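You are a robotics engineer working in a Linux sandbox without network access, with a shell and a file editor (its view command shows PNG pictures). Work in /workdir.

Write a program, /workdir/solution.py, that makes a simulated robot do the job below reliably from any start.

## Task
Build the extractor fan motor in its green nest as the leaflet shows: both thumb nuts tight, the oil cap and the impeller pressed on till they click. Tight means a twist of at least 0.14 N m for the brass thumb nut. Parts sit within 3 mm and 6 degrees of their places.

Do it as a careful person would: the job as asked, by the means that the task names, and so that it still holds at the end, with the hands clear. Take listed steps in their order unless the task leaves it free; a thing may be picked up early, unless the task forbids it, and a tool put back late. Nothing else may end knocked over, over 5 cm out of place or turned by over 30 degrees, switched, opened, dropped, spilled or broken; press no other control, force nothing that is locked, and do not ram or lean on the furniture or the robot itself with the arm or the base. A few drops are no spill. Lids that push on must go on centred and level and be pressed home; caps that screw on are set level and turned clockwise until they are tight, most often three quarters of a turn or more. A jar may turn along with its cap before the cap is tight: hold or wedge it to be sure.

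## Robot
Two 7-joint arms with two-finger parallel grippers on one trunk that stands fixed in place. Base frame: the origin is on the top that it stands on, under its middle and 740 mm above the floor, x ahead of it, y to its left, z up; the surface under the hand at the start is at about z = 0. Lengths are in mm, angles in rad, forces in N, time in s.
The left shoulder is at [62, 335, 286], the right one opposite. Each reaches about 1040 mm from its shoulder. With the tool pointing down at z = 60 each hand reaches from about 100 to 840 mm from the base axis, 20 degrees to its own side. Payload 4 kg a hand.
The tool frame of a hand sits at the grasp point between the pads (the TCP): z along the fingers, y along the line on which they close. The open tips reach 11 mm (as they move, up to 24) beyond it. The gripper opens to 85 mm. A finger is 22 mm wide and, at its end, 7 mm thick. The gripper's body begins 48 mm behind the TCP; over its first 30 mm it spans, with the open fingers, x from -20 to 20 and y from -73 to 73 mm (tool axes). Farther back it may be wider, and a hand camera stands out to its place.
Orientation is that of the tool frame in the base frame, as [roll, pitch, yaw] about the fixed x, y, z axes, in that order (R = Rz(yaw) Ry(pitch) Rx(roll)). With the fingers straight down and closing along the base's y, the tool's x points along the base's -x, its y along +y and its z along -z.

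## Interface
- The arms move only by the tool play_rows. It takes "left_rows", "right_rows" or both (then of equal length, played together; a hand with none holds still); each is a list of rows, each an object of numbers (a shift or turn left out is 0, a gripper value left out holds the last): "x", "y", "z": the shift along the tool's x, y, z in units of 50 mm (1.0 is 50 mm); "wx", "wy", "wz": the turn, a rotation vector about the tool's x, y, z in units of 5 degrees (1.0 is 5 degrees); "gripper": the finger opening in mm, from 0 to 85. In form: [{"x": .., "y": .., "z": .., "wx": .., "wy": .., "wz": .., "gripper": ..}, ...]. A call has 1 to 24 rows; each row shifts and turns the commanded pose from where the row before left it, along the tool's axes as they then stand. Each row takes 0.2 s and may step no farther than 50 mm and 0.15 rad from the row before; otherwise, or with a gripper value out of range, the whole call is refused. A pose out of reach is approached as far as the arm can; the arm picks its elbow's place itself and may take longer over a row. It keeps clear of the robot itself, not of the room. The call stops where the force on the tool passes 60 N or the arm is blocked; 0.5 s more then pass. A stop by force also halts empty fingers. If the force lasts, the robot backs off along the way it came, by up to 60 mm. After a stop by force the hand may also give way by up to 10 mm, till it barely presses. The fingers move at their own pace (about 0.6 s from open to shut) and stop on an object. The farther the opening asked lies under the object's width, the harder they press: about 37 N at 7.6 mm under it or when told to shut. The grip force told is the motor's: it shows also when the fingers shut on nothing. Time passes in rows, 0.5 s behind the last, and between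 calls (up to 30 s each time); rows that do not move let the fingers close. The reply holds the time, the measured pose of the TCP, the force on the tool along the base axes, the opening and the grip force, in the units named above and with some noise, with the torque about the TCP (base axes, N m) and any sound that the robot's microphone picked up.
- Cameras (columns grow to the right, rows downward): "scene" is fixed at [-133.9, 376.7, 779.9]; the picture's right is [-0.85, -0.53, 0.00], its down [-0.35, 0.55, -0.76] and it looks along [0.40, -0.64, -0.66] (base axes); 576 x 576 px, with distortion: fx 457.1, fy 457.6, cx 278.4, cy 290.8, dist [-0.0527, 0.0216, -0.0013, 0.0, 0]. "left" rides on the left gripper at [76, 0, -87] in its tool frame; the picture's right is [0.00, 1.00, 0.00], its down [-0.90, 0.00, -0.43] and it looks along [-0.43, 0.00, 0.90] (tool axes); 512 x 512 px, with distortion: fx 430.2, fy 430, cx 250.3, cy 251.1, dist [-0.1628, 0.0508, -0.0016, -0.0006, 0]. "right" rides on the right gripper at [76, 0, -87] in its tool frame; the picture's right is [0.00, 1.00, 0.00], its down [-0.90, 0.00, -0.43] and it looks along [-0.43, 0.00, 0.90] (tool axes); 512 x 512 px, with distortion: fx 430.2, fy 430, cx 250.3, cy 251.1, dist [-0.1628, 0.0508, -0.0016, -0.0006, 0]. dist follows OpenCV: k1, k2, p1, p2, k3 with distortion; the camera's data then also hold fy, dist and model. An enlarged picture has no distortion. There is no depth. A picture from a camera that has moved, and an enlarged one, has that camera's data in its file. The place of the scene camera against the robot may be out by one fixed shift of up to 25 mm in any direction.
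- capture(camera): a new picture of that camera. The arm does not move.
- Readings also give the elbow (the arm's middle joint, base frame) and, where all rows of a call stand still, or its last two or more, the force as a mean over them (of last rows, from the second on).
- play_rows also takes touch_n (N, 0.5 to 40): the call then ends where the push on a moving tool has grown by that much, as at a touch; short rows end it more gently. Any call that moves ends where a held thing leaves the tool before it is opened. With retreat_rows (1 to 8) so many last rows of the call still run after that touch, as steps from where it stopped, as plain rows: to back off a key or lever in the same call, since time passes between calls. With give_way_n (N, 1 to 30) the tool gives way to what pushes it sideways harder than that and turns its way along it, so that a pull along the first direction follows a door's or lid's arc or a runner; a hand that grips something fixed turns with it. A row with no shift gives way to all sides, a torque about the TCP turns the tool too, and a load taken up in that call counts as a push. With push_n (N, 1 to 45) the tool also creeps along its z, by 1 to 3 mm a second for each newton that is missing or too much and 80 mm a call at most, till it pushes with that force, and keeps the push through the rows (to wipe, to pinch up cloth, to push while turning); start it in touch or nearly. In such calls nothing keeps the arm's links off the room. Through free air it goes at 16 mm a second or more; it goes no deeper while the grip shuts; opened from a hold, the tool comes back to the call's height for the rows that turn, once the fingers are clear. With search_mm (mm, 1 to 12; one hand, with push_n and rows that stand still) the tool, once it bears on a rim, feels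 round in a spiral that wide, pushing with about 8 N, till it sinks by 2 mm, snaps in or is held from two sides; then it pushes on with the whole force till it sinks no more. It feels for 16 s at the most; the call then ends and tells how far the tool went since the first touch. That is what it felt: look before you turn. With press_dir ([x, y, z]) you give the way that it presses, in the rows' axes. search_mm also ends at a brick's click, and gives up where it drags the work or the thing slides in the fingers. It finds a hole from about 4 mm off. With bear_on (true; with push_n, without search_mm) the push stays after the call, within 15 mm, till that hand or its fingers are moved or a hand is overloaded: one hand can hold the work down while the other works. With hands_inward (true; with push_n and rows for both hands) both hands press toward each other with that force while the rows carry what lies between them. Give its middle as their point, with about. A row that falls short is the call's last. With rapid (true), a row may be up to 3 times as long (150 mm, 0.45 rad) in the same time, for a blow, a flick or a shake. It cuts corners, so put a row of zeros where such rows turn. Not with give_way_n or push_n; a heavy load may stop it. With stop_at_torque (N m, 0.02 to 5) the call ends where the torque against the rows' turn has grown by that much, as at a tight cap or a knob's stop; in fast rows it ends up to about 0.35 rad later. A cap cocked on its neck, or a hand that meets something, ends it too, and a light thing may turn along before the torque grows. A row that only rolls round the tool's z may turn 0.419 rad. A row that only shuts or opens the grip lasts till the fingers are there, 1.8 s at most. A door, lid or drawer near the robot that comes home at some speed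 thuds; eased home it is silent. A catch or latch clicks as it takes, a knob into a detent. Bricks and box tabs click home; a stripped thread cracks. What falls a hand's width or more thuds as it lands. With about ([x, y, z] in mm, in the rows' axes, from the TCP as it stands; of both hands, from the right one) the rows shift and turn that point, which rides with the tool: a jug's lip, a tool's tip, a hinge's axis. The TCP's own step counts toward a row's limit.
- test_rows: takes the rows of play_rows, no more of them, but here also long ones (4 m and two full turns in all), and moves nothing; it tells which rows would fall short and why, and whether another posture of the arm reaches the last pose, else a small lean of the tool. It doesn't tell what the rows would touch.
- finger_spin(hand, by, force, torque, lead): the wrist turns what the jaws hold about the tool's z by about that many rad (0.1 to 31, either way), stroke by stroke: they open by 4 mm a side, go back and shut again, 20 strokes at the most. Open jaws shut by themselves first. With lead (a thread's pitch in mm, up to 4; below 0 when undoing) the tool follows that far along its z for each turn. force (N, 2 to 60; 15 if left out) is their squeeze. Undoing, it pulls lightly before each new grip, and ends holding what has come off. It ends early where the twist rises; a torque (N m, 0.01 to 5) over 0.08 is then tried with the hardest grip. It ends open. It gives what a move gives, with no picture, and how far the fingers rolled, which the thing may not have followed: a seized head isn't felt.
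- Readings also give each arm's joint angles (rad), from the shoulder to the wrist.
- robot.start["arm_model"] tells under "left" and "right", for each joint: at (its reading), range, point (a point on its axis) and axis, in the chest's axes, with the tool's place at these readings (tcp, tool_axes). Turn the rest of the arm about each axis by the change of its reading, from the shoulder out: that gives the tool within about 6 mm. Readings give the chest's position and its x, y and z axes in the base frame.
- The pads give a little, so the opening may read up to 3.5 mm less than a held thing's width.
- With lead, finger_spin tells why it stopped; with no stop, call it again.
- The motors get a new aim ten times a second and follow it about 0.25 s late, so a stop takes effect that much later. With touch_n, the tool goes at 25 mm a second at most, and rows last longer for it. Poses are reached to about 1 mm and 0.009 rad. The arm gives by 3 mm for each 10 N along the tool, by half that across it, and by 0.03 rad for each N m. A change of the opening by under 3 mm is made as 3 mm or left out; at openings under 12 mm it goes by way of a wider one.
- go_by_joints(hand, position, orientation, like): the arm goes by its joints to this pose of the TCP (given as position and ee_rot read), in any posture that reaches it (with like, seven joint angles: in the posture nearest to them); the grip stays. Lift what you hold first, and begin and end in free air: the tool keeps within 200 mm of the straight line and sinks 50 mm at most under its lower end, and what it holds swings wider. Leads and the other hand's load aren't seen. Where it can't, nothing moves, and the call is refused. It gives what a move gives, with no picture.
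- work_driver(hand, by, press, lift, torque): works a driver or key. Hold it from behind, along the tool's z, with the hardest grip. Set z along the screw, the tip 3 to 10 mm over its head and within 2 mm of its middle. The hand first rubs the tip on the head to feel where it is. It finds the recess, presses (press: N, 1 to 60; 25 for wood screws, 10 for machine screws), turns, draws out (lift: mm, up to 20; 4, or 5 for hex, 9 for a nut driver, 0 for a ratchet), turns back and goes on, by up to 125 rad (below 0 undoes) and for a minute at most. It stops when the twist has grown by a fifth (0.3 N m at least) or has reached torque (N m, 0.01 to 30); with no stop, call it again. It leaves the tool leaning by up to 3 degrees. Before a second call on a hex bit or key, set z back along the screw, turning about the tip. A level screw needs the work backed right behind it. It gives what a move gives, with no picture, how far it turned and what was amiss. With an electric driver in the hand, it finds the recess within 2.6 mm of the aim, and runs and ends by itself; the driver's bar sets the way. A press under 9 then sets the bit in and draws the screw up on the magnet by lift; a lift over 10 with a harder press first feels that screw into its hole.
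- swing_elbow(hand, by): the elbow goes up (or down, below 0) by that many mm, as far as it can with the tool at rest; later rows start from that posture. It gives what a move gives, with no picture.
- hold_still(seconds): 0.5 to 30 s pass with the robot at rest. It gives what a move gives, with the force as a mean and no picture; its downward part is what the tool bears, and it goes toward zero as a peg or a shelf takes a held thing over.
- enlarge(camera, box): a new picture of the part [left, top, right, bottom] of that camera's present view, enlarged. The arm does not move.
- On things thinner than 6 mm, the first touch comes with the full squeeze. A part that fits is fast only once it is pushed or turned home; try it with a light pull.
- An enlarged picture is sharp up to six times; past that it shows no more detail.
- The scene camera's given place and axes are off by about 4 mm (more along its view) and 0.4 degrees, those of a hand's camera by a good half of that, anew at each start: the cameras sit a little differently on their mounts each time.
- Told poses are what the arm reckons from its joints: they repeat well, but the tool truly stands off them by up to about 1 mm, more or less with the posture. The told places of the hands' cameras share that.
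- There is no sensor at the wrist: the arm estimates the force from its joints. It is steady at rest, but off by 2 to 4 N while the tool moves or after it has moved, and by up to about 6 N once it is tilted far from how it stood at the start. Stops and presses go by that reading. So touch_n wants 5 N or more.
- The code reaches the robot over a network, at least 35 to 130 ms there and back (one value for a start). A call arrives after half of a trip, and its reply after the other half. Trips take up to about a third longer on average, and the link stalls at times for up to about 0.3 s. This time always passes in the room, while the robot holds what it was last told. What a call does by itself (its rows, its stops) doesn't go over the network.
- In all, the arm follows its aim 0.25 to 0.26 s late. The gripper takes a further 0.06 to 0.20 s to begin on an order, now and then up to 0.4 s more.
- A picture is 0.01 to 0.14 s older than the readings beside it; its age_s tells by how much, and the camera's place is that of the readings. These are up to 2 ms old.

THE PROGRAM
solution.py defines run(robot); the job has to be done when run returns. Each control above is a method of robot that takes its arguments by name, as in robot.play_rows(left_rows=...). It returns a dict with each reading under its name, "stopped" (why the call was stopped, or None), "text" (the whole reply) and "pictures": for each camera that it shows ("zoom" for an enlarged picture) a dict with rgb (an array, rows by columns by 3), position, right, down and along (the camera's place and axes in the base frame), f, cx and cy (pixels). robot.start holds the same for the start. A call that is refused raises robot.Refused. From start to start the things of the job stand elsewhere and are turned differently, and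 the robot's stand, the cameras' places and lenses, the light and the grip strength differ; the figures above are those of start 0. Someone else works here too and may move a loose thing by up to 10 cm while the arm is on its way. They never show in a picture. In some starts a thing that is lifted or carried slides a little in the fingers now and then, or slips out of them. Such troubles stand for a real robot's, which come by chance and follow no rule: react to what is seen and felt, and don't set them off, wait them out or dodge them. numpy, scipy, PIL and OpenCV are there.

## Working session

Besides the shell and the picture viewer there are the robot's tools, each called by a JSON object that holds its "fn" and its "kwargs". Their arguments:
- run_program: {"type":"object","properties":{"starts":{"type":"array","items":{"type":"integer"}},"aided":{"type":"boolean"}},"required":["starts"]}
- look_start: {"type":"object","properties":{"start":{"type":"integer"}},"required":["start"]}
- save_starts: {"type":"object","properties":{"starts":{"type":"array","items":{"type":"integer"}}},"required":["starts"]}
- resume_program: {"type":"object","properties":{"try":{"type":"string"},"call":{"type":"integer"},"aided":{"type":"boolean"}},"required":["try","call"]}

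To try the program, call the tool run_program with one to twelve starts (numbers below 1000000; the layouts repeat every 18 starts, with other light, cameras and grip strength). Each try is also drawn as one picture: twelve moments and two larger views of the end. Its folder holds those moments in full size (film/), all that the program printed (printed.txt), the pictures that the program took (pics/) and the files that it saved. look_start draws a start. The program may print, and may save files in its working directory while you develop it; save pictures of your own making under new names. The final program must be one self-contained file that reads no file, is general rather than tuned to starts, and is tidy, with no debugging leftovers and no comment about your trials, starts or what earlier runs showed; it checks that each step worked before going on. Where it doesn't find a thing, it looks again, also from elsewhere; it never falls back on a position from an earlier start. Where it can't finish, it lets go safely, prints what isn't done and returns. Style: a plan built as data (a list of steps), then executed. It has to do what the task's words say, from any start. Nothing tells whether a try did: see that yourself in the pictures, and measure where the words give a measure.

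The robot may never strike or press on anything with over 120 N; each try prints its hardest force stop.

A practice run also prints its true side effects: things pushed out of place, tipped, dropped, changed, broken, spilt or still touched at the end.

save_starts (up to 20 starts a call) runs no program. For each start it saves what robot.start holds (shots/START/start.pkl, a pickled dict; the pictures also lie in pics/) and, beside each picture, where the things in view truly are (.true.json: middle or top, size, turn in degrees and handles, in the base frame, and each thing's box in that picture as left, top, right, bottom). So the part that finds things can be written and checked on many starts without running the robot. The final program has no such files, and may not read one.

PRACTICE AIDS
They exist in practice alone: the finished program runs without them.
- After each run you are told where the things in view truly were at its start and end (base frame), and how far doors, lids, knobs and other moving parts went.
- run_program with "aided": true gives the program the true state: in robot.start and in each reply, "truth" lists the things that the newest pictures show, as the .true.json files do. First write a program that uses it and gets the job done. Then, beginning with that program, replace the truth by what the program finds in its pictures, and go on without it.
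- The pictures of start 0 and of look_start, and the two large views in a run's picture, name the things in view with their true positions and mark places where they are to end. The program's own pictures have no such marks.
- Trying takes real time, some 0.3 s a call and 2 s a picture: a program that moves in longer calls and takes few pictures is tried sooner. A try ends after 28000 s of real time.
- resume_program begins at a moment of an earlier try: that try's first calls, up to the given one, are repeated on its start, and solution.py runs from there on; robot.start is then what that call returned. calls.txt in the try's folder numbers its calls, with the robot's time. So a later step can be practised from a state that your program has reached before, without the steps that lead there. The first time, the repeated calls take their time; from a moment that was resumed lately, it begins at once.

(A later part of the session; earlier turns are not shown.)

{"fn": "run_program", "kwargs": {"starts": [1014,1015,1016,1017,1018,1019,1020,1021,1022,1023,1024,1025]}}

```text
start 1014: the program ran to its end; ended at 1029 s after 628 calls; force stops 0; side effects: none; picture: runs/046_start1014/film.png
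truly, at the start (base frame, mm): studded bracket middle [283.0, -88.0, 36.0], turned 68.0 degrees; bronze bush middle [249.0, -376.0, 9.0], turned 117.0 degrees; stator core middle [371.0, -90.0, 8.0], turned -114.0 degrees; field coil middle [205.0, -224.0, 17.0], turned -121.0 degrees; small cage rotor middle [539.0, -158.0, 48.0], turned -35.0 degrees; shaft spacer middle [286.0, -292.0, 5.0], turned -177.0 degrees; bridge bracket middle [386.0, -208.0, 14.0], turned 40.0 degrees; bronze bush middle [120.0, -412.0, 9.0], turned 148.0 degrees; felt oil ring middle [479.0, -353.0, 4.0], turned -178.0 degrees; brass thumb nut middle [355.0, -448.0, 10.0], turned -178.0 degrees; brass thumb nut middle [555.0, -355.0, 10.0], turned -25.0 degrees; oil cap middle [151.0, -352.0, 10.0], turned 103.0 degrees; impeller middle [532.0, -440.0, 12.0], turned -167.0 degrees; domed wire guard middle [405.0, 77.0, 30.0], turned -90.0 degrees; centre cap middle [250.0, 20.0, 10.0], turned -90.0 degrees; push-on retainer middle [250.0, 94.0, 8.0], turned -90.0 degrees
truly, at the end (base frame, mm): studded bracket middle [375.0, -305.0, 46.0], turned 90.0 degrees; stator core middle [388.0, -305.0, 44.0], turned -90.0 degrees; field coil middle [416.0, -305.0, 46.0], turned -90.0 degrees; small cage rotor middle [375.0, -305.0, 64.0], turned -51.0 degrees; bridge bracket middle [375.0, -305.0, 65.0], turned -90.0 degrees; brass thumb nut middle [375.0, -337.0, 81.0], turned 84.0 degrees; brass thumb nut middle [375.0, -273.0, 81.0], turned 1.0 degrees; oil cap middle [375.0, -305.0, 89.0], turned -168.0 degrees; impeller middle [374.0, -306.0, 111.0], turned -161.0 degrees; push-on retainer middle [250.0, 141.0, 8.0], turned -90.0 degrees; domed wire guard middle [405.0, 77.0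, 30.0], turned -90.0 degrees; push-on retainer middle [250.0, 94.0, 8.0], turned -90.0 degrees
lower bush: the left arm was stopped: stopped in row 6 (left hand): the held thing left the tool; the commanded pose is now the measured one
upper bush: the right arm fell short of its aim
upper bush: the right arm fell short of its aim
upper bush: the right arm fell short of its aim
upper bush: the right arm fell short of its aim
upper bush: the right arm fell short of its aim
upper bush: the right arm was stopped: stopped in row 5 (right hand): the held thing left the tool; the commanded pose is now the measured one
upper bush: the right arm fell short of its aim
The motor is built.

start 1015: the program ran to its end; ended at 763 s after 454 calls; force stops 0; side effects: none; picture: runs/046_start1015/film.png
truly, at the start (base frame, mm): studded bracket middle [247.0, -34.0, 36.0], turned -174.0 degrees; bronze bush middle [154.0, -278.0, 9.0], turned 55.0 degrees; stator core middle [342.0, -164.0, 8.0], turned 44.0 degrees; field coil middle [359.0, -73.0, 17.0], turned 4.0 degrees; small cage rotor middle [245.0, -121.0, 48.0], turned 62.0 degrees; shaft spacer middle [499.0, -303.0, 5.0], turned 114.0 degrees; bridge bracket middle [239.0, -442.0, 14.0], turned 102.0 degrees; bronze bush middle [193.0, -218.0, 9.0], turned -35.0 degrees; felt oil ring middle [462.0, -158.0, 4.0], turned -58.0 degrees; brass thumb nut middle [547.0, -315.0, 10.0], turned -12.0 degrees; brass thumb nut middle [302.0, -292.0, 10.0], turned -37.0 degrees; impeller middle [451.0, -473.0, 12.0], turned 6.0 degrees; chrome trim ring middle [565.0, 60.0, 5.0], turned -90.0 degrees; domed wire guard middle [405.0, 77.0, 30.0], turned -90.0 degrees; rotor block middle [520.0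, -255.0, 10.0], turned -90.0 degrees; extractor motor leaflet middle [709.0, -305.0, 133.0], turned -90.0 degrees
truly, at the end (base frame, mm): studded bracket middle [376.0, -305.0, 46.0], turned -90.0 degrees; stator core middle [388.0, -305.0, 44.0], turned -90.0 degrees; field coil middle [417.0, -305.0, 46.0], turned -90.0 degrees; small cage rotor middle [375.0, -305.0, 64.0], turned 17.0 degrees; shaft spacer middle [375.0, -306.0, 60.0], turned 38.0 degrees; bridge bracket middle [376.0, -306.0, 65.0], turned 90.0 degrees; felt oil ring middle [376.0, -305.0, 91.0], turned -89.0 degrees; brass thumb nut middle [375.0, -337.0, 81.0], turned -63.0 degrees; brass thumb nut middle [375.0, -273.0, 81.0], turned 19.0 degrees; oil cap middle [375.0, -306.0, 89.0], turned -76.0 degrees; impeller middle [376.0, -304.0, 111.0], turned 55.0 degrees; domed wire guard middle [405.0, 77.0, 30.0], turned -90.0 degrees
The motor is built.

start 1016: the program ran to its end; ended at 803 s after 481 calls; force stops 0; side effects: none; picture: runs/046_start1016/film.png
truly, at the start (base frame, mm): studded bracket middle [230.0, 25.0, 36.0], turned 94.0 degrees; bronze bush middle [161.0, -101.0, 9.0], turned 169.0 degrees; stator core middle [98.0, -189.0, 8.0], turned -111.0 degrees; field coil middle [460.0, 52.0, 17.0], turned 6.0 degrees; small cage rotor middle [426.0, -12.0, 48.0], turned 71.0 degrees; shaft spacer middle [343.0, 18.0, 5.0], turned -3.0 degrees; bridge bracket middle [203.0, -225.0, 14.0], turned -92.0 degrees; bronze bush middle [311.0, -305.0, 9.0], turned -105.0 degrees; felt oil ring middle [490.0, -347.0, 4.0], turned 140.0 degrees; brass thumb nut middle [226.0, -140.0, 10.0], turned -94.0 degrees; brass thumb nut middle [307.0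, -44.0, 10.0], turned 76.0 degrees; oil cap middle [265.0, -185.0, 10.0], turned -88.0 degrees; impeller middle [482.0, -231.0, 12.0], turned -93.0 degrees; extractor motor leaflet middle [652.0, -127.0, 133.0], turned -91.0 degrees; rotor block middle [470.0, -105.0, 10.0], turned -90.0 degrees; chrome trim ring middle [515.0, 210.0, 5.0], turned -90.0 degrees
truly, at the end (base frame, mm): studded bracket middle [325.0, -155.0, 46.0], turned 90.0 degrees; stator core middle [338.0, -154.0, 44.0], turned -90.0 degrees; field coil middle [366.0, -153.0, 46.0], turned -90.0 degrees; small cage rotor middle [325.0, -154.0, 64.0], turned 46.0 degrees; bridge bracket middle [325.0, -154.0, 65.0], turned -90.0 degrees; brass thumb nut middle [325.0, -187.0, 81.0], turned -106.0 degrees; brass thumb nut middle [325.0, -123.0, 81.0], turned 38.0 degrees; oil cap middle [325.0, -154.0, 89.0], turned -3.0 degrees; impeller middle [325.0, -156.0, 111.0], turned -89.0 degrees; domed wire guard middle [355.0, 227.0, 30.0], turned -90.0 degrees; small fan motor middle [511.0, 320.0, 60.0], turned -90.0 degrees; chrome trim ring middle [515.0, 210.0, 5.0], turned -90.0 degrees; yellow duster middle [471.0, -728.0, 21.0], its own corners [[562.0, -642.0, 1.0], [478.0, -707.0, 2.0], [535.0, -848.0, 1.0], [363.0, -685.0, 1.0]], 25% lying open
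The motor is built.

start 1017: the program ran to its end; ended at 750 s after 463 calls; force stops 0; side effects: none; picture: runs/046_start1017/film.png
truly, at the start (base frame, mm): studded bracket middle [73.0, -241.0, 36.0], turned -173.0 degrees; bronze bush middle [430.0, -21.0, 9.0], turned 151.0 degrees; stator core middle [297.0, 2.0, 8.0], turned 95.0 degrees; field coil middle [381.0, 86.0, 17.0], turned 115.0 degrees; small cage rotor middle [254.0, -253.0, 48.0], turned 0.0 degrees; shaft spacer middle [310.0, -315.0, 5.0], turned -59.0 degrees; bridge bracket middle [184.0, -72.0, 14.0], turned -46.0 degrees; bronze bush middle [396.0, -286.0, 9.0], turned -142.0 degrees; felt oil ring middle [374.0, -27.0, 4.0], turned 75.0 degrees; brass thumb nut middle [146.0, -261.0, 10.0], turned 1.0 degrees; brass thumb nut middle [352.0, -338.0, 10.0], turned -139.0 degrees; oil cap middle [220.0, -330.0, 10.0], turned 4.0 degrees; impeller middle [480.0, -250.0, 12.0], turned -102.0 degrees; yellow duster middle [471.0, -728.0, 21.0], its own corners [[562.0, -643.0, 1.0], [478.0, -707.0, 2.0], [534.0, -849.0, 1.0], [363.0, -685.0, 1.0]], 25% lying open; rotor block middle [470.0, -105.0, 10.0], turned -90.0 degrees; extractor motor leaflet middle [660.0, -140.0, 133.0], turned -93.0 degrees
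truly, at the end (base frame, mm): studded bracket middle [325.0, -155.0, 46.0], turned -90.0 degrees; bronze bush middle [325.0, -155.0, 78.0], turned 150.0 degrees; stator core middle [338.0, -155.0, 44.0], turned -89.0 degrees; field coil middle [366.0, -154.0, 46.0], turned -89.0 degrees; small cage rotor middle [326.0, -155.0, 64.0], turned -19.0 degrees; bridge bracket middle [325.0, -155.0, 65.0], turned -89.0 degrees; bronze bush middle [326.0, -155.0, 22.0], turned -77.0 degrees; felt oil ring middle [325.0, -155.0, 91.0], turned 42.0 degrees; brass thumb nut middle [325.0, -123.0, 81.0], turned -37.0 degrees; brass thumb nut middle [325.0, -187.0, 81.0], turned -105.0 degrees; oil cap middle [325.0, -155.0, 89.0], turned 65.0 degrees; impeller middle [325.0, -157.0, 111.0], turned -89.0 degrees; domed wire guard middle [355.0, 227.0, 30.0], turned -90.0 degrees; push-on retainer middle [200.0, 291.0, 8.0], turned -90.0 degrees; push-on retainer middle [200.0, 244.0, 8.0], turned -90.0 degrees; push-on retainer middle [200.0, 338.0, 8.0], turned -90.0 degrees
The motor is built.

start 1018: the program ran to its end; ended at 1359 s after 841 calls; force stops 0; side effects: none; picture: runs/046_start1018/film.png
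truly, at the start (base frame, mm): studded bracket middle [206.0, -378.0, 36.0], turned -143.0 degrees; bronze bush middle [259.0, -567.0, 9.0], turned -14.0 degrees; stator core middle [438.0, -591.0, 8.0], turned 159.0 degrees; field coil middle [416.0, -360.0, 17.0], turned 121.0 degrees; small cage rotor middle [323.0, -365.0, 48.0], turned 5.0 degrees; shaft spacer middle [246.0, -618.0, 5.0], turned 117.0 degrees; bridge bracket middle [45.0, -639.0, 14.0], turned 118.0 degrees; bronze bush middle [210.0, -293.0, 9.0], turned -36.0 degrees; felt oil ring middle [97.0, -547.0, 4.0], turned -23.0 degrees; brass thumb nut middle [511.0, -716.0, 10.0], turned -89.0 degrees; brass thumb nut middle [210.0, -536.0, 10.0], turned 109.0 degrees; oil cap middle [222.0, -714.0, 10.0], turned 141.0 degrees; impeller middle [419.0, -710.0, 12.0], turned -105.0 degrees; domed wire guard middle [355.0, -173.0, 30.0], turned -90.0 degrees; small fan motor middle [511.0, -80.0, 60.0], turned -90.0 degrees; motor shell middle [511.0, 35.0, 20.0], turned -90.0 degrees
truly, at the end (base frame, mm): studded bracket middle [325.0, -555.0, 46.0], turned -89.0 degrees; stator core middle [337.0, -556.0, 44.0], turned -89.0 degrees; field coil middle [366.0, -555.0, 46.0], turned -89.0 degrees; small cage rotor middle [325.0, -556.0, 64.0], turned -2.0 degrees; bridge bracket middle [325.0, -556.0, 65.0], turned 91.0 degrees; brass thumb nut middle [325.0, -523.0, 81.0], turned 61.0 degrees; brass thumb nut middle [325.0, -587.0, 81.0], turned 54.0 degrees; oil cap middle [325.0, -556.0, 88.0], turned -21.0 degrees; impeller middle [325.0, -557.0, 111.0], turned -89.0 degrees; dished wire guard middle [355.0, 283.0, 27.0], turned -90.0 degrees; propeller vane middle [524.0, 255.0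, 18.0], turned 0.0 degrees; vane rack middle [513.0, 255.0, 10.0], turned -90.0 degrees; steel clamp disc middle [200.0, 115.0, 6.0], turned -90.0 degrees; propeller vane middle [524.0, 180.0, 18.0], turned 0.0 degrees; rotor block middle [470.0, -505.0, 10.0], turned -90.0 degrees
stator core: the right arm was stopped: stopped in row 12 (right hand): the held thing left the tool; the commanded pose is now the measured one
stator core: the right arm was stopped: stopped in row 5 (right hand): the held thing left the tool; the commanded pose is now the measured one
field coil: the right arm was stopped: stopped in row 5 (right hand): the held thing left the tool; the commanded pose is now the measured one
field coil: the right arm was stopped: stopped in row 3 (right hand): the held thing left the tool; the commanded pose is now the measured one
bridge bracket: the right arm was stopped: stopped in row 4 (right hand): the held thing left the tool; the commanded pose is now the measured one
oil cap: the right arm was stopped: stopped in row 7 (right hand): the held thing left the tool; the commanded pose is now the measured one
oil cap: the oil cap is no longer where it was
oil cap: the right arm was stopped: stopped in row 24 (right hand): the held thing left the tool; the commanded pose is now the measured one
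oil cap: the right arm was stopped: stopped in row 23 (right hand): the held thing left the tool; the commanded pose is now the measured one
The motor is built.

start 1019: the program ran to its end; ended at 765 s after 474 calls; force stops 0; side effects: none; picture: runs/046_start1019/film.png
truly, at the start (base frame, mm): studded bracket middle [94.0, -226.0, 36.0], turned -51.0 degrees; bronze bush middle [435.0, -236.0, 9.0], turned 114.0 degrees; stator core middle [214.0, -188.0, 8.0], turned -20.0 degrees; field coil middle [327.0, -126.0, 17.0], turned 96.0 degrees; small cage rotor middle [501.0, -551.0, 48.0], turned 34.0 degrees; shaft spacer middle [380.0, -213.0, 5.0], turned -120.0 degrees; bridge bracket middle [178.0, -314.0, 14.0], turned -177.0 degrees; bronze bush middle [218.0, -552.0, 9.0], turned -3.0 degrees; felt oil ring middle [255.0, -316.0, 4.0], turned -36.0 degrees; brass thumb nut middle [257.0, -450.0, 10.0], turned 50.0 degrees; brass thumb nut middle [375.0, -559.0, 10.0], turned 26.0 degrees; oil cap middle [311.0, -192.0, 10.0], turned -68.0 degrees; impeller middle [479.0, -436.0, 12.0], turned -71.0 degrees; chrome trim ring middle [515.0, 10.0, 5.0], turned -90.0 degrees; small fan motor middle [511.0, 120.0, 60.0], turned -90.0 degrees; domed wire guard middle [355.0, 27.0, 30.0], turned -90.0 degrees
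truly, at the end (base frame, mm): studded bracket middle [325.0, -355.0, 46.0], turned -90.0 degrees; bronze bush middle [325.0, -356.0, 22.0], turned 53.0 degrees; stator core middle [337.0, -355.0, 44.0], turned -90.0 degrees; field coil middle [365.0, -356.0, 46.0], turned -90.0 degrees; small cage rotor middle [325.0, -356.0, 64.0], turned 66.0 degrees; bridge bracket middle [325.0, -355.0, 65.0], turned -90.0 degrees; brass thumb nut middle [325.0, -323.0, 81.0], turned 156.0 degrees; brass thumb nut middle [325.0, -387.0, 81.0], turned -22.0 degrees; oil cap middle [325.0, -355.0, 89.0], turned -155.0 degrees; impeller middle [325.0, -357.0, 111.0], turned -90.0 degrees; push-on retainer middle [200.0, 138.0, 8.0], turned -90.0 degrees; push-on retainer middle [200.0, 91.0, 8.0], turned -90.0 degrees; domed wire guard middle [355.0, 27.0, 30.0], turned -90.0 degrees; small fan motor middle [511.0, 120.0, 60.0], turned -90.0 degrees
The motor is built.

start 1020: the program ran to its end; ended at 789 s after 486 calls; force stops 0; side effects: none; picture: runs/046_start1020/film.png
truly, at the start (base frame, mm): studded bracket middle [137.0, -11.0, 36.0], turned 11.0 degrees; bronze bush middle [410.0, -312.0, 9.0], turned 6.0 degrees; stator core middle [350.0, -80.0, 8.0], turned 86.0 degrees; field coil middle [442.0, -103.0, 17.0], turned 174.0 degrees; small cage rotor middle [326.0, -306.0, 48.0], turned 91.0 degrees; shaft spacer middle [283.0, -371.0, 5.0], turned 144.0 degrees; bridge bracket middle [141.0, -246.0, 14.0], turned 96.0 degrees; bronze bush middle [310.0, 52.0, 9.0], turned -100.0 degrees; felt oil ring middle [291.0, -265.0, 4.0], turned 76.0 degrees; brass thumb nut middle [284.0, -227.0, 10.0], turned 2.0 degrees; brass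 thumb nut middle [359.0, -370.0, 10.0], turned -135.0 degrees; oil cap middle [242.0, -136.0, 10.0], turned -65.0 degrees; impeller middle [502.0, -318.0, 12.0], turned -158.0 degrees; extractor motor leaflet middle [715.0, -195.0, 133.0], turned -90.0 degrees; rotor block middle [520.0, -155.0, 10.0], turned -90.0 degrees; chrome trim ring middle [565.0, 160.0, 5.0], turned -90.0 degrees
truly, at the end (base frame, mm): studded bracket middle [375.0, -204.0, 46.0], turned -90.0 degrees; stator core middle [389.0, -205.0, 44.0], turned -90.0 degrees; field coil middle [417.0, -205.0, 46.0], turned -90.0 degrees; small cage rotor middle [376.0, -204.0, 64.0], turned 95.0 degrees; bridge bracket middle [376.0, -205.0, 65.0], turned -90.0 degrees; brass thumb nut middle [375.0, -236.0, 81.0], turned -25.0 degrees; brass thumb nut middle [375.0, -172.0, 81.0], turned -109.0 degrees; oil cap middle [376.0, -205.0, 89.0], turned -40.0 degrees; impeller middle [374.0, -205.0, 111.0], turned -161.0 degrees; domed wire guard middle [405.0, 177.0, 30.0], turned -90.0 degrees; push-on retainer middle [250.0, 335.0, 8.0], turned -90.0 degrees; centre cap middle [250.0, 120.0, 10.0], turned -90.0 degrees
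upper bush: the bronze bush is no longer where it was
The motor is built.

start 1021: the program ran to its end; ended at 843 s after 509 calls; force stops 0; side effects: none; picture: runs/046_start1021/film.png
truly, at the start (base frame, mm): studded bracket middle [200.0, -192.0, 36.0], turned 45.0 degrees; bronze bush middle [463.0, -335.0, 9.0], turned -24.0 degrees; stator core middle [287.0, -84.0, 8.0], turned -9.0 degrees; field coil middle [460.0, -142.0, 17.0], turned -146.0 degrees; small cage rotor middle [529.0, -169.0, 48.0], turned 24.0 degrees; shaft spacer middle [307.0, -279.0, 5.0], turned 95.0 degrees; bridge bracket middle [425.0, -204.0, 14.0], turned 178.0 degrees; bronze bush middle [480.0, -65.0, 9.0], turned 145.0 degrees; felt oil ring middle [303.0, -318.0, 4.0], turned 24.0 degrees; brass thumb nut middle [181.0, -394.0, 10.0], turned -130.0 degrees; brass thumb nut middle [292.0, -382.0, 10.0], turned 60.0 degrees; oil cap middle [241.0, -338.0, 10.0], turned -61.0 degrees; impeller middle [524.0, -440.0, 12.0], turned 177.0 degrees; domed wire guard middle [405.0, 77.0, 30.0], turned -90.0 degrees; centre cap middle [250.0, 20.0, 10.0], turned -90.0 degrees; push-on retainer middle [250.0, 94.0, 8.0], turned -90.0 degrees
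truly, at the end (base frame, mm): studded bracket middle [375.0, -305.0, 46.0], turned 90.0 degrees; bronze bush middle [376.0, -305.0, 22.0], turned 42.0 degrees; stator core middle [388.0, -305.0, 44.0], turned -90.0 degrees; field coil middle [417.0, -304.0, 46.0], turned -90.0 degrees; small cage rotor middle [376.0, -305.0, 64.0], turned 8.0 degrees; shaft spacer middle [376.0, -305.0, 60.0], turned 79.0 degrees; bridge bracket middle [375.0, -305.0, 65.0], turned -90.0 degrees; bronze bush middle [376.0, -305.0, 78.0], turned 163.0 degrees; felt oil ring middle [376.0, -305.0, 91.0], turned -31.0 degrees; brass thumb nut middle [375.0, -273.0, 81.0], turned -76.0 degrees; brass thumb nut middle [375.0, -337.0, 81.0], turned -61.0 degrees; oil cap middle [375.0, -305.0, 89.0], turned 73.0 degrees; impeller middle [374.0, -305.0, 111.0], turned -161.0 degrees; push-on retainer middle [250.0, 235.0, 8.0], turned -90.0 degrees; push-on retainer middle [250.0, 188.0, 8.0], turned -90.0 degrees; steel clamp disc middle [250.0, 365.0, 6.0], turned -90.0 degrees
first thumb nut: the thumb nut is no longer where it was
The motor is built.

start 1022: the program ran to its end; ended at 841 s after 540 calls; force stops 0; side effects: none; picture: runs/046_start1022/film.png
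truly, at the start (base frame, mm): studded bracket middle [193.0, -346.0, 36.0], turned -41.0 degrees; bronze bush middle [291.0, -135.0, 9.0], turned -47.0 degrees; stator core middle [307.0, 5.0, 8.0], turned 72.0 degrees; field coil middle [186.0, -55.0, 17.0], turned -169.0 degrees; small cage rotor middle [266.0, -224.0, 48.0], turned 153.0 degrees; shaft spacer middle [251.0, -268.0, 5.0], turned 82.0 degrees; bridge bracket middle [171.0, -236.0, 14.0], turned 160.0 degrees; bronze bush middle [404.0, -15.0, 9.0], turned -55.0 degrees; felt oil ring middle [507.0, -260.0, 4.0], turned -17.0 degrees; brass thumb nut middle [420.0, -360.0, 10.0], turned 143.0 degrees; brass thumb nut middle [509.0, -218.0, 10.0], turned 95.0 degrees; oil cap middle [347.0, -368.0, 10.0], turned -3.0 degrees; impeller middle [486.0, -19.0, 12.0], turned -180.0 degrees; rotor block middle [520.0, -155.0, 10.0], turned -90.0 degrees; domed wire guard middle [405.0, 177.0, 30.0], turned -90.0 degrees; centre cap middle [250.0, 120.0, 10.0], turned -90.0 degrees
truly, at the end (base frame, mm): studded bracket middle [375.0, -205.0, 46.0], turned 90.0 degrees; bronze bush middle [375.0, -204.0, 22.0], turned 0.0 degrees; stator core middle [388.0, -204.0, 44.0], turned -90.0 degrees; field coil middle [416.0, -204.0, 46.0], turned -90.0 degrees; small cage rotor middle [375.0, -204.0, 64.0], turned 133.0 degrees; bridge bracket middle [376.0, -205.0, 65.0], turned -91.0 degrees; bronze bush middle [375.0, -204.0, 78.0], turned 93.0 degrees; felt oil ring middle [375.0, -204.0, 91.0], turned -32.0 degrees; brass thumb nut middle [375.0, -173.0, 81.0], turned 176.0 degrees; brass thumb nut middle [375.0, -237.0, 81.0], turned 66.0 degrees; oil cap middle [376.0, -205.0, 89.0], turned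 58.0 degrees; impeller middle [374.0, -205.0, 111.0], turned -161.0 degrees; domed wire guard middle [400.0, 186.0, 30.0], turned -89.0 degrees; push-on retainer middle [250.0, 288.0, 8.0], turned -90.0 degrees; push-on retainer middle [250.0, 241.0, 8.0], turned -90.0 degrees; push-on retainer middle [250.0, 194.0, 8.0], turned -90.0 degrees
upper bush: the right arm was stopped: stopped in row 4 (right hand): the held thing left the tool; the commanded pose is now the measured one
upper bush: the bronze bush is no longer where it was
upper bush: the fingers met something on their way to the bronze bush
The motor is built.

start 1023: the program ran to its end; ended at 1575 s after 921 calls; force stops 0; side effects: none; picture: runs/046_start1023/film.png
truly, at the start (base frame, mm): studded bracket middle [288.0, -51.0, 36.0], turned -7.0 degrees; bronze bush middle [153.0, 73.0, 9.0], turned 53.0 degrees; stator core middle [106.0, -156.0, 8.0], turned -172.0 degrees; field coil middle [405.0, 20.0, 17.0], turned 21.0 degrees; small cage rotor middle [214.0, -131.0, 48.0], turned 0.0 degrees; shaft spacer middle [258.0, -157.0, 5.0], turned 64.0 degrees; bridge bracket middle [125.0, -251.0, 14.0], turned -15.0 degrees; bronze bush middle [241.0, 104.0, 9.0], turned -82.0 degrees; felt oil ring middle [413.0, -144.0, 4.0], turned 159.0 degrees; brass thumb nut middle [350.0, -257.0, 10.0], turned -142.0 degrees; brass thumb nut middle [368.0, -355.0, 10.0], turned 176.0 degrees; oil cap middle [212.0, -268.0, 10.0], turned -87.0 degrees; impeller middle [448.0, -238.0, 12.0], turned -37.0 degrees; rotor block middle [470.0, -105.0, 10.0], turned -90.0 degrees; extractor motor leaflet middle [645.0, -125.0, 133.0], turned -95.0 degrees; yellow duster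 middle [471.0, -728.0, 21.0], its own corners [[562.0, -642.0, 1.0], [478.0, -707.0, 2.0], [535.0, -848.0, 1.0], [363.0, -685.0, 1.0]], 25% lying open
truly, at the end (base frame, mm): studded bracket middle [325.0, -154.0, 46.0], turned 90.0 degrees; stator core middle [337.0, -154.0, 44.0], turned -89.0 degrees; field coil middle [366.0, -154.0, 46.0], turned -89.0 degrees; small cage rotor middle [325.0, -154.0, 64.0], turned 157.0 degrees; shaft spacer middle [325.0, -154.0, 60.0], turned -125.0 degrees; bridge bracket middle [325.0, -154.0, 65.0], turned -89.0 degrees; bronze bush middle [325.0, -155.0, 78.0], turned 31.0 degrees; felt oil ring middle [325.0, -155.0, 91.0], turned -89.0 degrees; brass thumb nut middle [325.0, -186.0, 81.0], turned -168.0 degrees; brass thumb nut middle [325.0, -122.0, 81.0], turned -79.0 degrees; oil cap middle [399.0, 0.0, 10.0], turned 139.0 degrees; impeller middle [448.0, -238.0, 12.0], turned -37.0 degrees; domed wire guard middle [355.0, 227.0, 30.0], turned -90.0 degrees; push-on retainer middle [200.0, 244.0, 8.0], turned -90.0 degrees; centre cap middle [200.0, 170.0, 10.0], turned -90.0 degrees; small fan motor middle [511.0, 320.0, 60.0], turned -90.0 degrees
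lower bush: the fingers did not close on the bronze bush as they should
oil cap: the right arm was stopped: stopped in row 11 (right hand): the held thing left the tool; the commanded pose is now the measured one
oil cap: the right arm was stopped: stopped in row 9 (right hand): the held thing left the tool; the commanded pose is now the measured one
oil cap: the oil cap does not go into its place
oil cap: the oil cap does not go into its place
oil cap: the oil cap does not go into its place
oil cap: the oil cap does not go into its place
oil cap: the oil cap does not go into its place
oil cap: the oil cap does not go into its place
Stopped: the oil cap could not be built in.
Not built in: oil cap, impeller.

start 1024: the program ran to its end; ended at 675 s after 445 calls; force stops 0; side effects: none; picture: runs/046_start1024/film.png
truly, at the start (base frame, mm): studded bracket middle [302.0, -135.0, 36.0], turned -134.0 degrees; bronze bush middle [484.0, -199.0, 9.0], turned -94.0 degrees; stator core middle [171.0, -276.0, 8.0], turned -102.0 degrees; field coil middle [297.0, -270.0, 17.0], turned -4.0 degrees; small cage rotor middle [409.0, -491.0, 48.0], turned 56.0 degrees; shaft spacer middle [226.0, -78.0, 5.0], turned 119.0 degrees; bridge bracket middle [292.0, -421.0, 14.0], turned 101.0 degrees; bronze bush middle [551.0, -329.0, 9.0], turned -56.0 degrees; felt oil ring middle [413.0, -177.0, 4.0], turned 45.0 degrees; brass thumb nut middle [307.0, -518.0, 10.0], turned 161.0 degrees; brass thumb nut middle [439.0, -380.0, 11.0], turned 167.0 degrees; oil cap middle [232.0, -355.0, 10.0], turned -155.0 degrees; impeller middle [527.0, -423.0, 12.0], turned -132.0 degrees; chrome trim ring middle [565.0, 60.0, 5.0], turned -90.0 degrees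; domed wire guard middle [405.0, 77.0, 30.0], turned -90.0 degrees; small fan motor middle [561.0, 170.0, 60.0], turned -90.0 degrees
truly, at the end (base frame, mm): studded bracket middle [375.0, -305.0, 46.0], turned -89.0 degrees; bronze bush middle [375.0, -305.0, 22.0], turned 13.0 degrees; stator core middle [388.0, -305.0, 44.0], turned -89.0 degrees; field coil middle [416.0, -305.0, 46.0], turned -89.0 degrees; small cage rotor middle [375.0, -305.0, 64.0], turned 83.0 degrees; bridge bracket middle [375.0, -305.0, 65.0], turned 91.0 degrees; bronze bush middle [375.0, -305.0, 78.0], turned 46.0 degrees; felt oil ring middle [375.0, -306.0, 91.0], turned 33.0 degrees; brass thumb nut middle [375.0, -273.0, 81.0], turned -167.0 degrees; brass thumb nut middle [375.0, -337.0, 81.0], turned 79.0 degrees; oil cap middle [375.0, -305.0, 89.0], turned -146.0 degrees; impeller middle [375.0, -307.0, 111.0], turned -89.0 degrees; push-on retainer middle [250.0, 141.0, 8.0], turned -90.0 degrees; domed wire guard middle [405.0, 77.0, 30.0], turned -90.0 degrees; push-on retainer middle [250.0, 94.0, 8.0], turned -90.0 degrees
The motor is built.

start 1025: the program ran to its end; ended at 766 s after 479 calls; force stops 0; side effects: none; picture: runs/046_start1025/film.png
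truly, at the start (base frame, mm): studded bracket middle [210.0, -83.0, 36.0], turned -58.0 degrees; bronze bush middle [390.0, -36.0, 9.0], turned -175.0 degrees; stator core middle [518.0, -49.0, 8.0], turned -24.0 degrees; field coil middle [296.0, 9.0, 17.0], turned -27.0 degrees; small cage rotor middle [493.0, -253.0, 48.0], turned 49.0 degrees; shaft spacer middle [460.0, 29.0, 5.0], turned 73.0 degrees; bridge bracket middle [237.0, -227.0, 14.0], turned -65.0 degrees; bronze bush middle [303.0, -357.0, 9.0], turned 85.0 degrees; felt oil ring middle [373.0, -109.0, 4.0], turned -43.0 degrees; brass thumb nut middle [399.0, -373.0, 10.0], turned 6.0 degrees; brass thumb nut middle [226.0, -332.0, 10.0], turned 74.0 degrees; oil cap middle [169.0, -364.0, 10.0], turned -56.0 degrees; impeller middle [508.0, -347.0, 12.0], turned 96.0 degrees; extractor motor leaflet middle [710.0, -186.0, 133.0], turned -90.0 degrees; rotor block middle [520.0, -155.0, 10.0], turned -90.0 degrees; chrome trim ring middle [565.0, 160.0, 5.0], turned -90.0 degrees
truly, at the end (base frame, mm): studded bracket middle [375.0, -205.0, 46.0], turned -90.0 degrees; stator core middle [388.0, -205.0, 44.0], turned -90.0 degrees; field coil middle [416.0, -204.0, 46.0], turned -90.0 degrees; small cage rotor middle [375.0, -205.0, 64.0], turned 35.0 degrees; shaft spacer middle [375.0, -205.0, 60.0], turned 38.0 degrees; bridge bracket middle [375.0, -205.0, 65.0], turned -90.0 degrees; brass thumb nut middle [375.0, -237.0, 81.0], turned 36.0 degrees; brass thumb nut middle [375.0, -173.0, 81.0], turned 103.0 degrees; oil cap middle [375.0, -205.0, 89.0], turned -76.0 degrees; impeller middle [374.0, -204.0, 111.0], turned 127.0 degrees; domed wire guard middle [405.0, 177.0, 30.0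], turned -90.0 degrees; centre cap middle [250.0, 120.0, 10.0], turned -90.0 degrees; small fan motor middle [561.0, 270.0, 60.0], turned -90.0 degrees
stator core: the right arm was stopped: stopped in row 5 (right hand): the held thing left the tool; the commanded pose is now the measured one
The motor is built.
```

```bash
cd /workdir; ls runs/046_start1023 runs/046_start1023/film; ls runs/046_start1023/pics | wc -l; ls runs/046_start1023/pics | tail -5; head -5 runs/046_start1023/calls.txt; sed -n 470,600p runs/046_start1023/calls.txt | cut -c1-200
```

```text
runs/046_start1023:
calls.txt
film
film.png
pics
printed.txt
solution.py

runs/046_start1023/film:
00_0s.png
01_47s.png
02_112s.png
03_162s.png
04_233s.png
05_343s.png
06_540s.png
07_744s.png
08_916s.png
09_1090s.png
10_1368s.png
11_1575s.png
624
957_zoom.png
968_zoom.json
968_zoom.png
971_zoom.json
971_zoom.png
1 0.8 s play_rows
2 8.1 s go_by_joints
3 9.0 s play_rows
4 9.1 s enlarge
5 9.1 s enlarge
470 771.4 s enlarge
471 771.5 s enlarge
472 773.3 s go_by_joints
473 774.5 s play_rows
474 774.5 s enlarge
475 774.6 s enlarge
476 778.5 s go_by_joints
477 779.4 s play_rows
478 779.5 s enlarge
479 781.8 s go_by_joints
480 782.9 s play_rows
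481 783.0 s enlarge
482 784.6 s go_by_joints
483 785.5 s play_rows
484 785.6 s enlarge
485 818.3 s play_rows
486 819.1 s play_rows
487 819.1 s enlarge
488 820.4 s play_rows
489 822.7 s play_rows
490 824.4 s play_rows
491 825.9 s play_rows
492 830.9 s play_rows
493 833.0 s swing_elbow
494 833.0 s enlarge
495 834.5 s play_rows
496 835.9 s play_rows
497 837.0 s play_rows
498 838.8 s play_rows
499 844.3 s play_rows
500 845.1 s go_by_joints
501 846.3 s play_rows
502 846.3 s enlarge
503 848.2 s go_by_joints
504 849.4 s play_rows
505 849.4 s enlarge
506 851.0 s go_by_joints
507 852.1 s play_rows
508 852.2 s enlarge
509 859.6 s play_rows
510 859.6 s enlarge
511 860.5 s play_rows
512 862.8 s play_rows
513 864.3 s play_rows
514 865.9 s play_rows
515 868.2 s play_rows
516 868.3 s enlarge
517 869.5 s play_rows
518 870.8 s play_rows
519 872.1 s play_rows
520 873.9 s play_rows
521 876.2 s play_rows
522 876.3 s enlarge
523 877.1 s play_rows
524 879.3 s play_rows
525 880.4 s play_rows
526 882.0 s play_rows
527 886.8 s play_rows
528 886.9 s enlarge
529 887.0 s enlarge
530 887.2 s enlarge
531 887.4 s enlarge
532 888.8 s play_rows
533 888.8 s enlarge
534 888.9 s enlarge
535 889.2 s enlarge
536 890.1 s play_rows
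537 890.8 s play_rows
538 891.6 s play_rows
539 894.4 s play_rows
540 896.2 s play_rows
541 913.0 s play_rows
542 915.0 s play_rows
543 915.7 s play_rows
544 915.8 s enlarge
545 915.9 s enlarge
546 916.1 s enlarge
547 916.3 s enlarge
548 917.7 s play_rows
549 917.7 s enlarge
550 917.8 s enlarge
551 918.1 s enlarge
552 919.1 s play_rows
553 919.9 s play_rows
554 920.6 s play_rows
555 921.9 s play_rows
556 923.6 s play_rows
557 930.1 s play_rows
558 930.9 s play_rows
559 932.2 s play_rows
560 933.9 s play_rows
561 950.7 s play_rows
562 952.6 s play_rows
563 953.4 s play_rows
564 953.4 s enlarge
565 953.5 s enlarge
566 953.8 s enlarge
567 954.0 s enlarge
568 955.4 s play_rows
569 955.4 s enlarge
570 955.5 s enlarge
571 955.8 s enlarge
572 956.7 s play_rows
573 957.5 s play_rows
574 958.3 s play_rows
575 961.2 s play_rows
576 963.0 s play_rows
577 979.7 s play_rows
578 981.7 s play_rows
579 982.4 s play_rows
580 983.5 s hold_still
581 985.0 s play_rows
582 985.1 s enlarge
583 988.9 s play_rows
584 988.9 s enlarge
585 990.1 s play_rows
586 991.5 s play_rows
587 992.4 s play_rows
588 994.2 s play_rows
589 995.7 s play_rows
590 995.8 s enlarge
591 996.6 s play_rows
592 999.0 s play_rows
593 1000.1 s play_rows
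594 1001.7 s play_rows
595 1005.9 s play_rows
596 1006.0 s enlarge
597 1006.0 s enlarge
598 1006.3 s enlarge
599 1006.5 s enlarge
600 1007.9 s play_rows
```

View /workdir/runs/046_start1023/film.png

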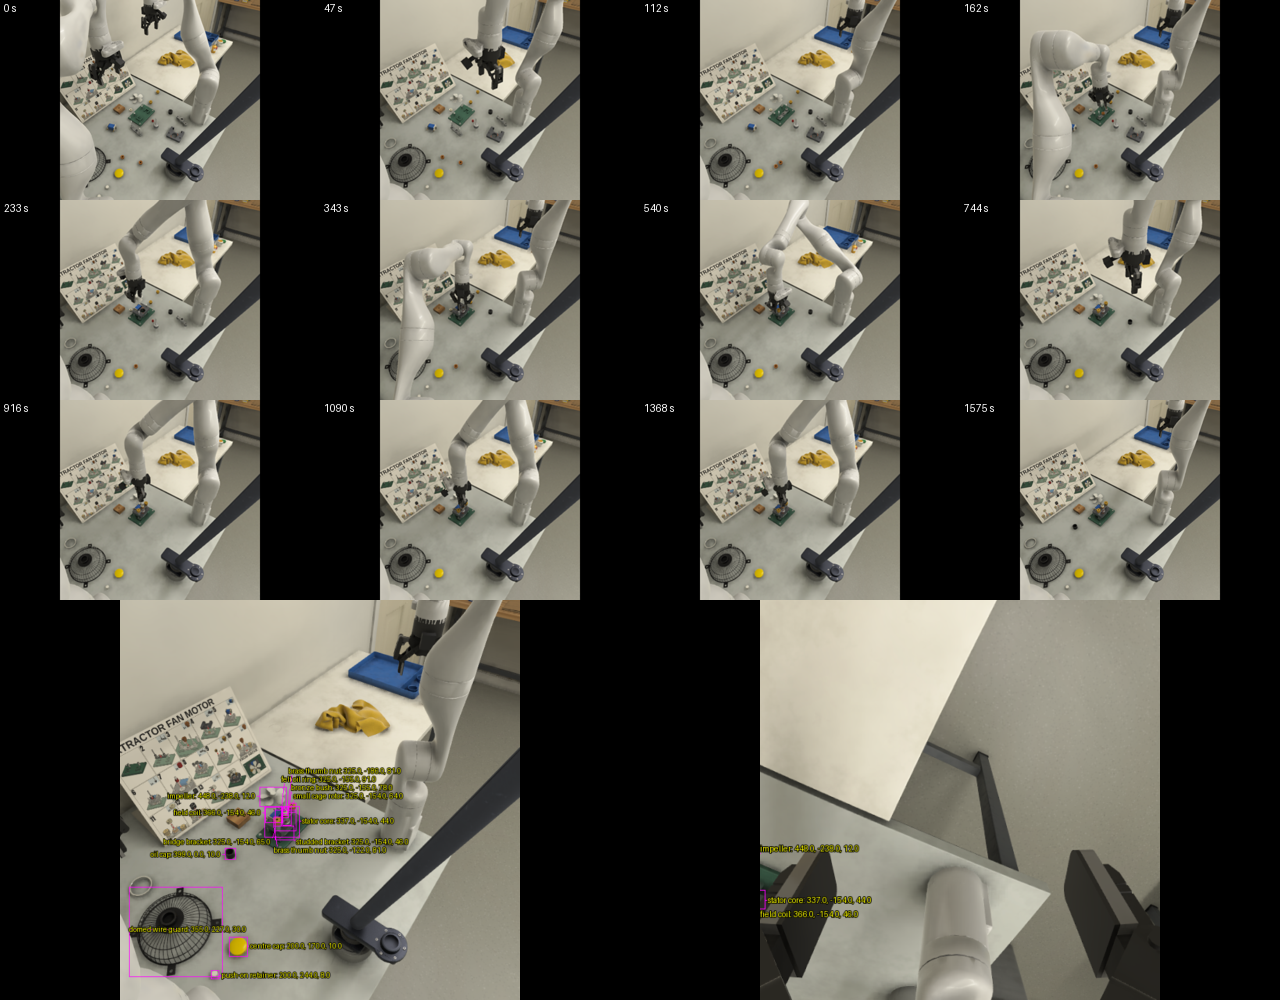

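```bash
cd /workdir; ls runs/046_start1023/pics | grep png | tr '\n' ' ' | cut -c1500-3400; cat dev/mont.py; cat runs/046_start1023/pics/968_zoom.json
```

```text
0_zoom.png 361_zoom.png 363_zoom.png 364_zoom.png 365_zoom.png 401_zoom.png 402_zoom.png 403_zoom.png 413_zoom.png 421_zoom.png 422_zoom.png 423_zoom.png 424_zoom.png 426_zoom.png 427_zoom.png 428_zoom.png 436_zoom.png 437_zoom.png 438_zoom.png 447_zoom.png 453_zoom.png 454_zoom.png 455_zoom.png 456_zoom.png 458_zoom.png 459_zoom.png 460_zoom.png 467_zoom.png 468_zoom.png 469_zoom.png 471_zoom.png 486_zoom.png 487_zoom.png 491_zoom.png 492_zoom.png 495_zoom.png 498_zoom.png 502_zoom.png 504_zoom.png 516_zoom.png 517_zoom.png 520_zoom.png 521_zoom.png 524_zoom.png 527_zoom.png 531_zoom.png 534_zoom.png 542_zoom.png 550_zoom.png 553_zoom.png 556_zoom.png 558_zoom.png 564_zoom.png 571_zoom.png 577_zoom.png 578_zoom.png 579_zoom.png 580_zoom.png 582_zoom.png 583_zoom.png 584_zoom.png 594_zoom.png 595_zoom.png 596_zoom.png 597_zoom.png 599_zoom.png 600_zoom.png 601_zoom.png 614_zoom.png 615_zoom.png 616_zoom.png 617_zoom.png 619_zoom.png 620_zoom.png 621_zoom.png 633_zoom.png 635_zoom.png 641_zoom.png 647_zoom.png 648_zoom.png 649_zoom.png 650_zoom.png 652_zoom.png 653_zoom.png 654_zoom.png 664_zoom.png 665_zoom.png 666_zoom.png 667_zoom.png 669_zoom.png 670_zoom.png 671_zoom.png 680_zoom.png 681_zoom.png 682_zoom.png 683_zoom.png 685_zoom.png 686_zoom.png 687_zoom.png 699_zoom.png 701_zoom.png 707_zoom.png 713_zoom.png 714_zoom.png 715_zoom.png 716_zoom.png 718_zoom.png 719_zoom.png 720_zoom.png 729_zoom.png 730_zoom.png 731_zoom.png 732_zoom.png 734_zoom.png 735_zoom.png 737_zoom.png 746_zoom.png 747_zoom.png 748_zoom.png 749_zoom.png 751_zoom.png 752_zoom.png 753_zoom.png 768_zoom.png 770_zoom.png 776_zoom.png 782_zoom.png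 783_zoom.png 784_zoom.png 785_zoom.png 787_zoom.png 788_zoom.png 789_zoom.png 798_zoom.png 799_zoom.png 800_zoom.png 801_zoom.png 803_zoom.png 804_zoom.png 805_zoom.png 815_zoom.png 816_zoom.png 817_zoom.png 818_zoom.png 820_zoom.png 821_zoom.png 822_z
import sys,pickle,numpy as np,cv2,os
def mont(files,out,cols=3,size=512,flip=True,label=True):
    ims=[]
    for f in files:
        if isinstance(f,np.ndarray): im=f
        elif f.endswith('.pkl'):
            im=pickle.load(open(f,'rb'))['rgb'][:,:,::-1]
            if flip: im=im[::-1,::-1]
        else: im=cv2.imread(f)
        im=cv2.resize(np.ascontiguousarray(im),(size,size),interpolation=cv2.INTER_AREA)
        if label and isinstance(f,str): cv2.putText(im,os.path.basename(f)[:-4],(4,14),0,0.45,(0,0,255),1)
        ims.append(im)
    while len(ims)%cols: ims.append(np.zeros_like(ims[0]))
    cv2.imwrite(out,np.vstack([np.hstack(ims[i:i+cols]) for i in range(0,len(ims),cols)]))
if __name__=='__main__':
    mont(sys.argv[4:],sys.argv[1],int(sys.argv[2]),int(sys.argv[3]))
{"position": [361.4, -93.2, 283.2], "right": [0.8686, -0.4954, 0.0088], "down": [-0.4668, -0.8121, 0.3502], "along": [-0.1663, -0.3083, -0.9367], "f": 1430.7, "cx": 287.9, "cy": -29.8, "age_s": 0.039}
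```

```bash
cd /workdir/runs/046_start1023/pics; python3 /workdir/dev/mont.py /workdir/tmp/m.png 5 300 471_zoom.png 495_zoom.png 498_zoom.png 502_zoom.png 504_zoom.png 524_zoom.png 527_zoom.png 531_zoom.png 534_zoom.png 542_zoom.png 550_zoom.png 553_zoom.png 556_zoom.png 558_zoom.png 564_zoom.png 571_zoom.png 577_zoom.png 582_zoom.png 635_zoom.png 641_zoom.png
```

```text
(no output)
```

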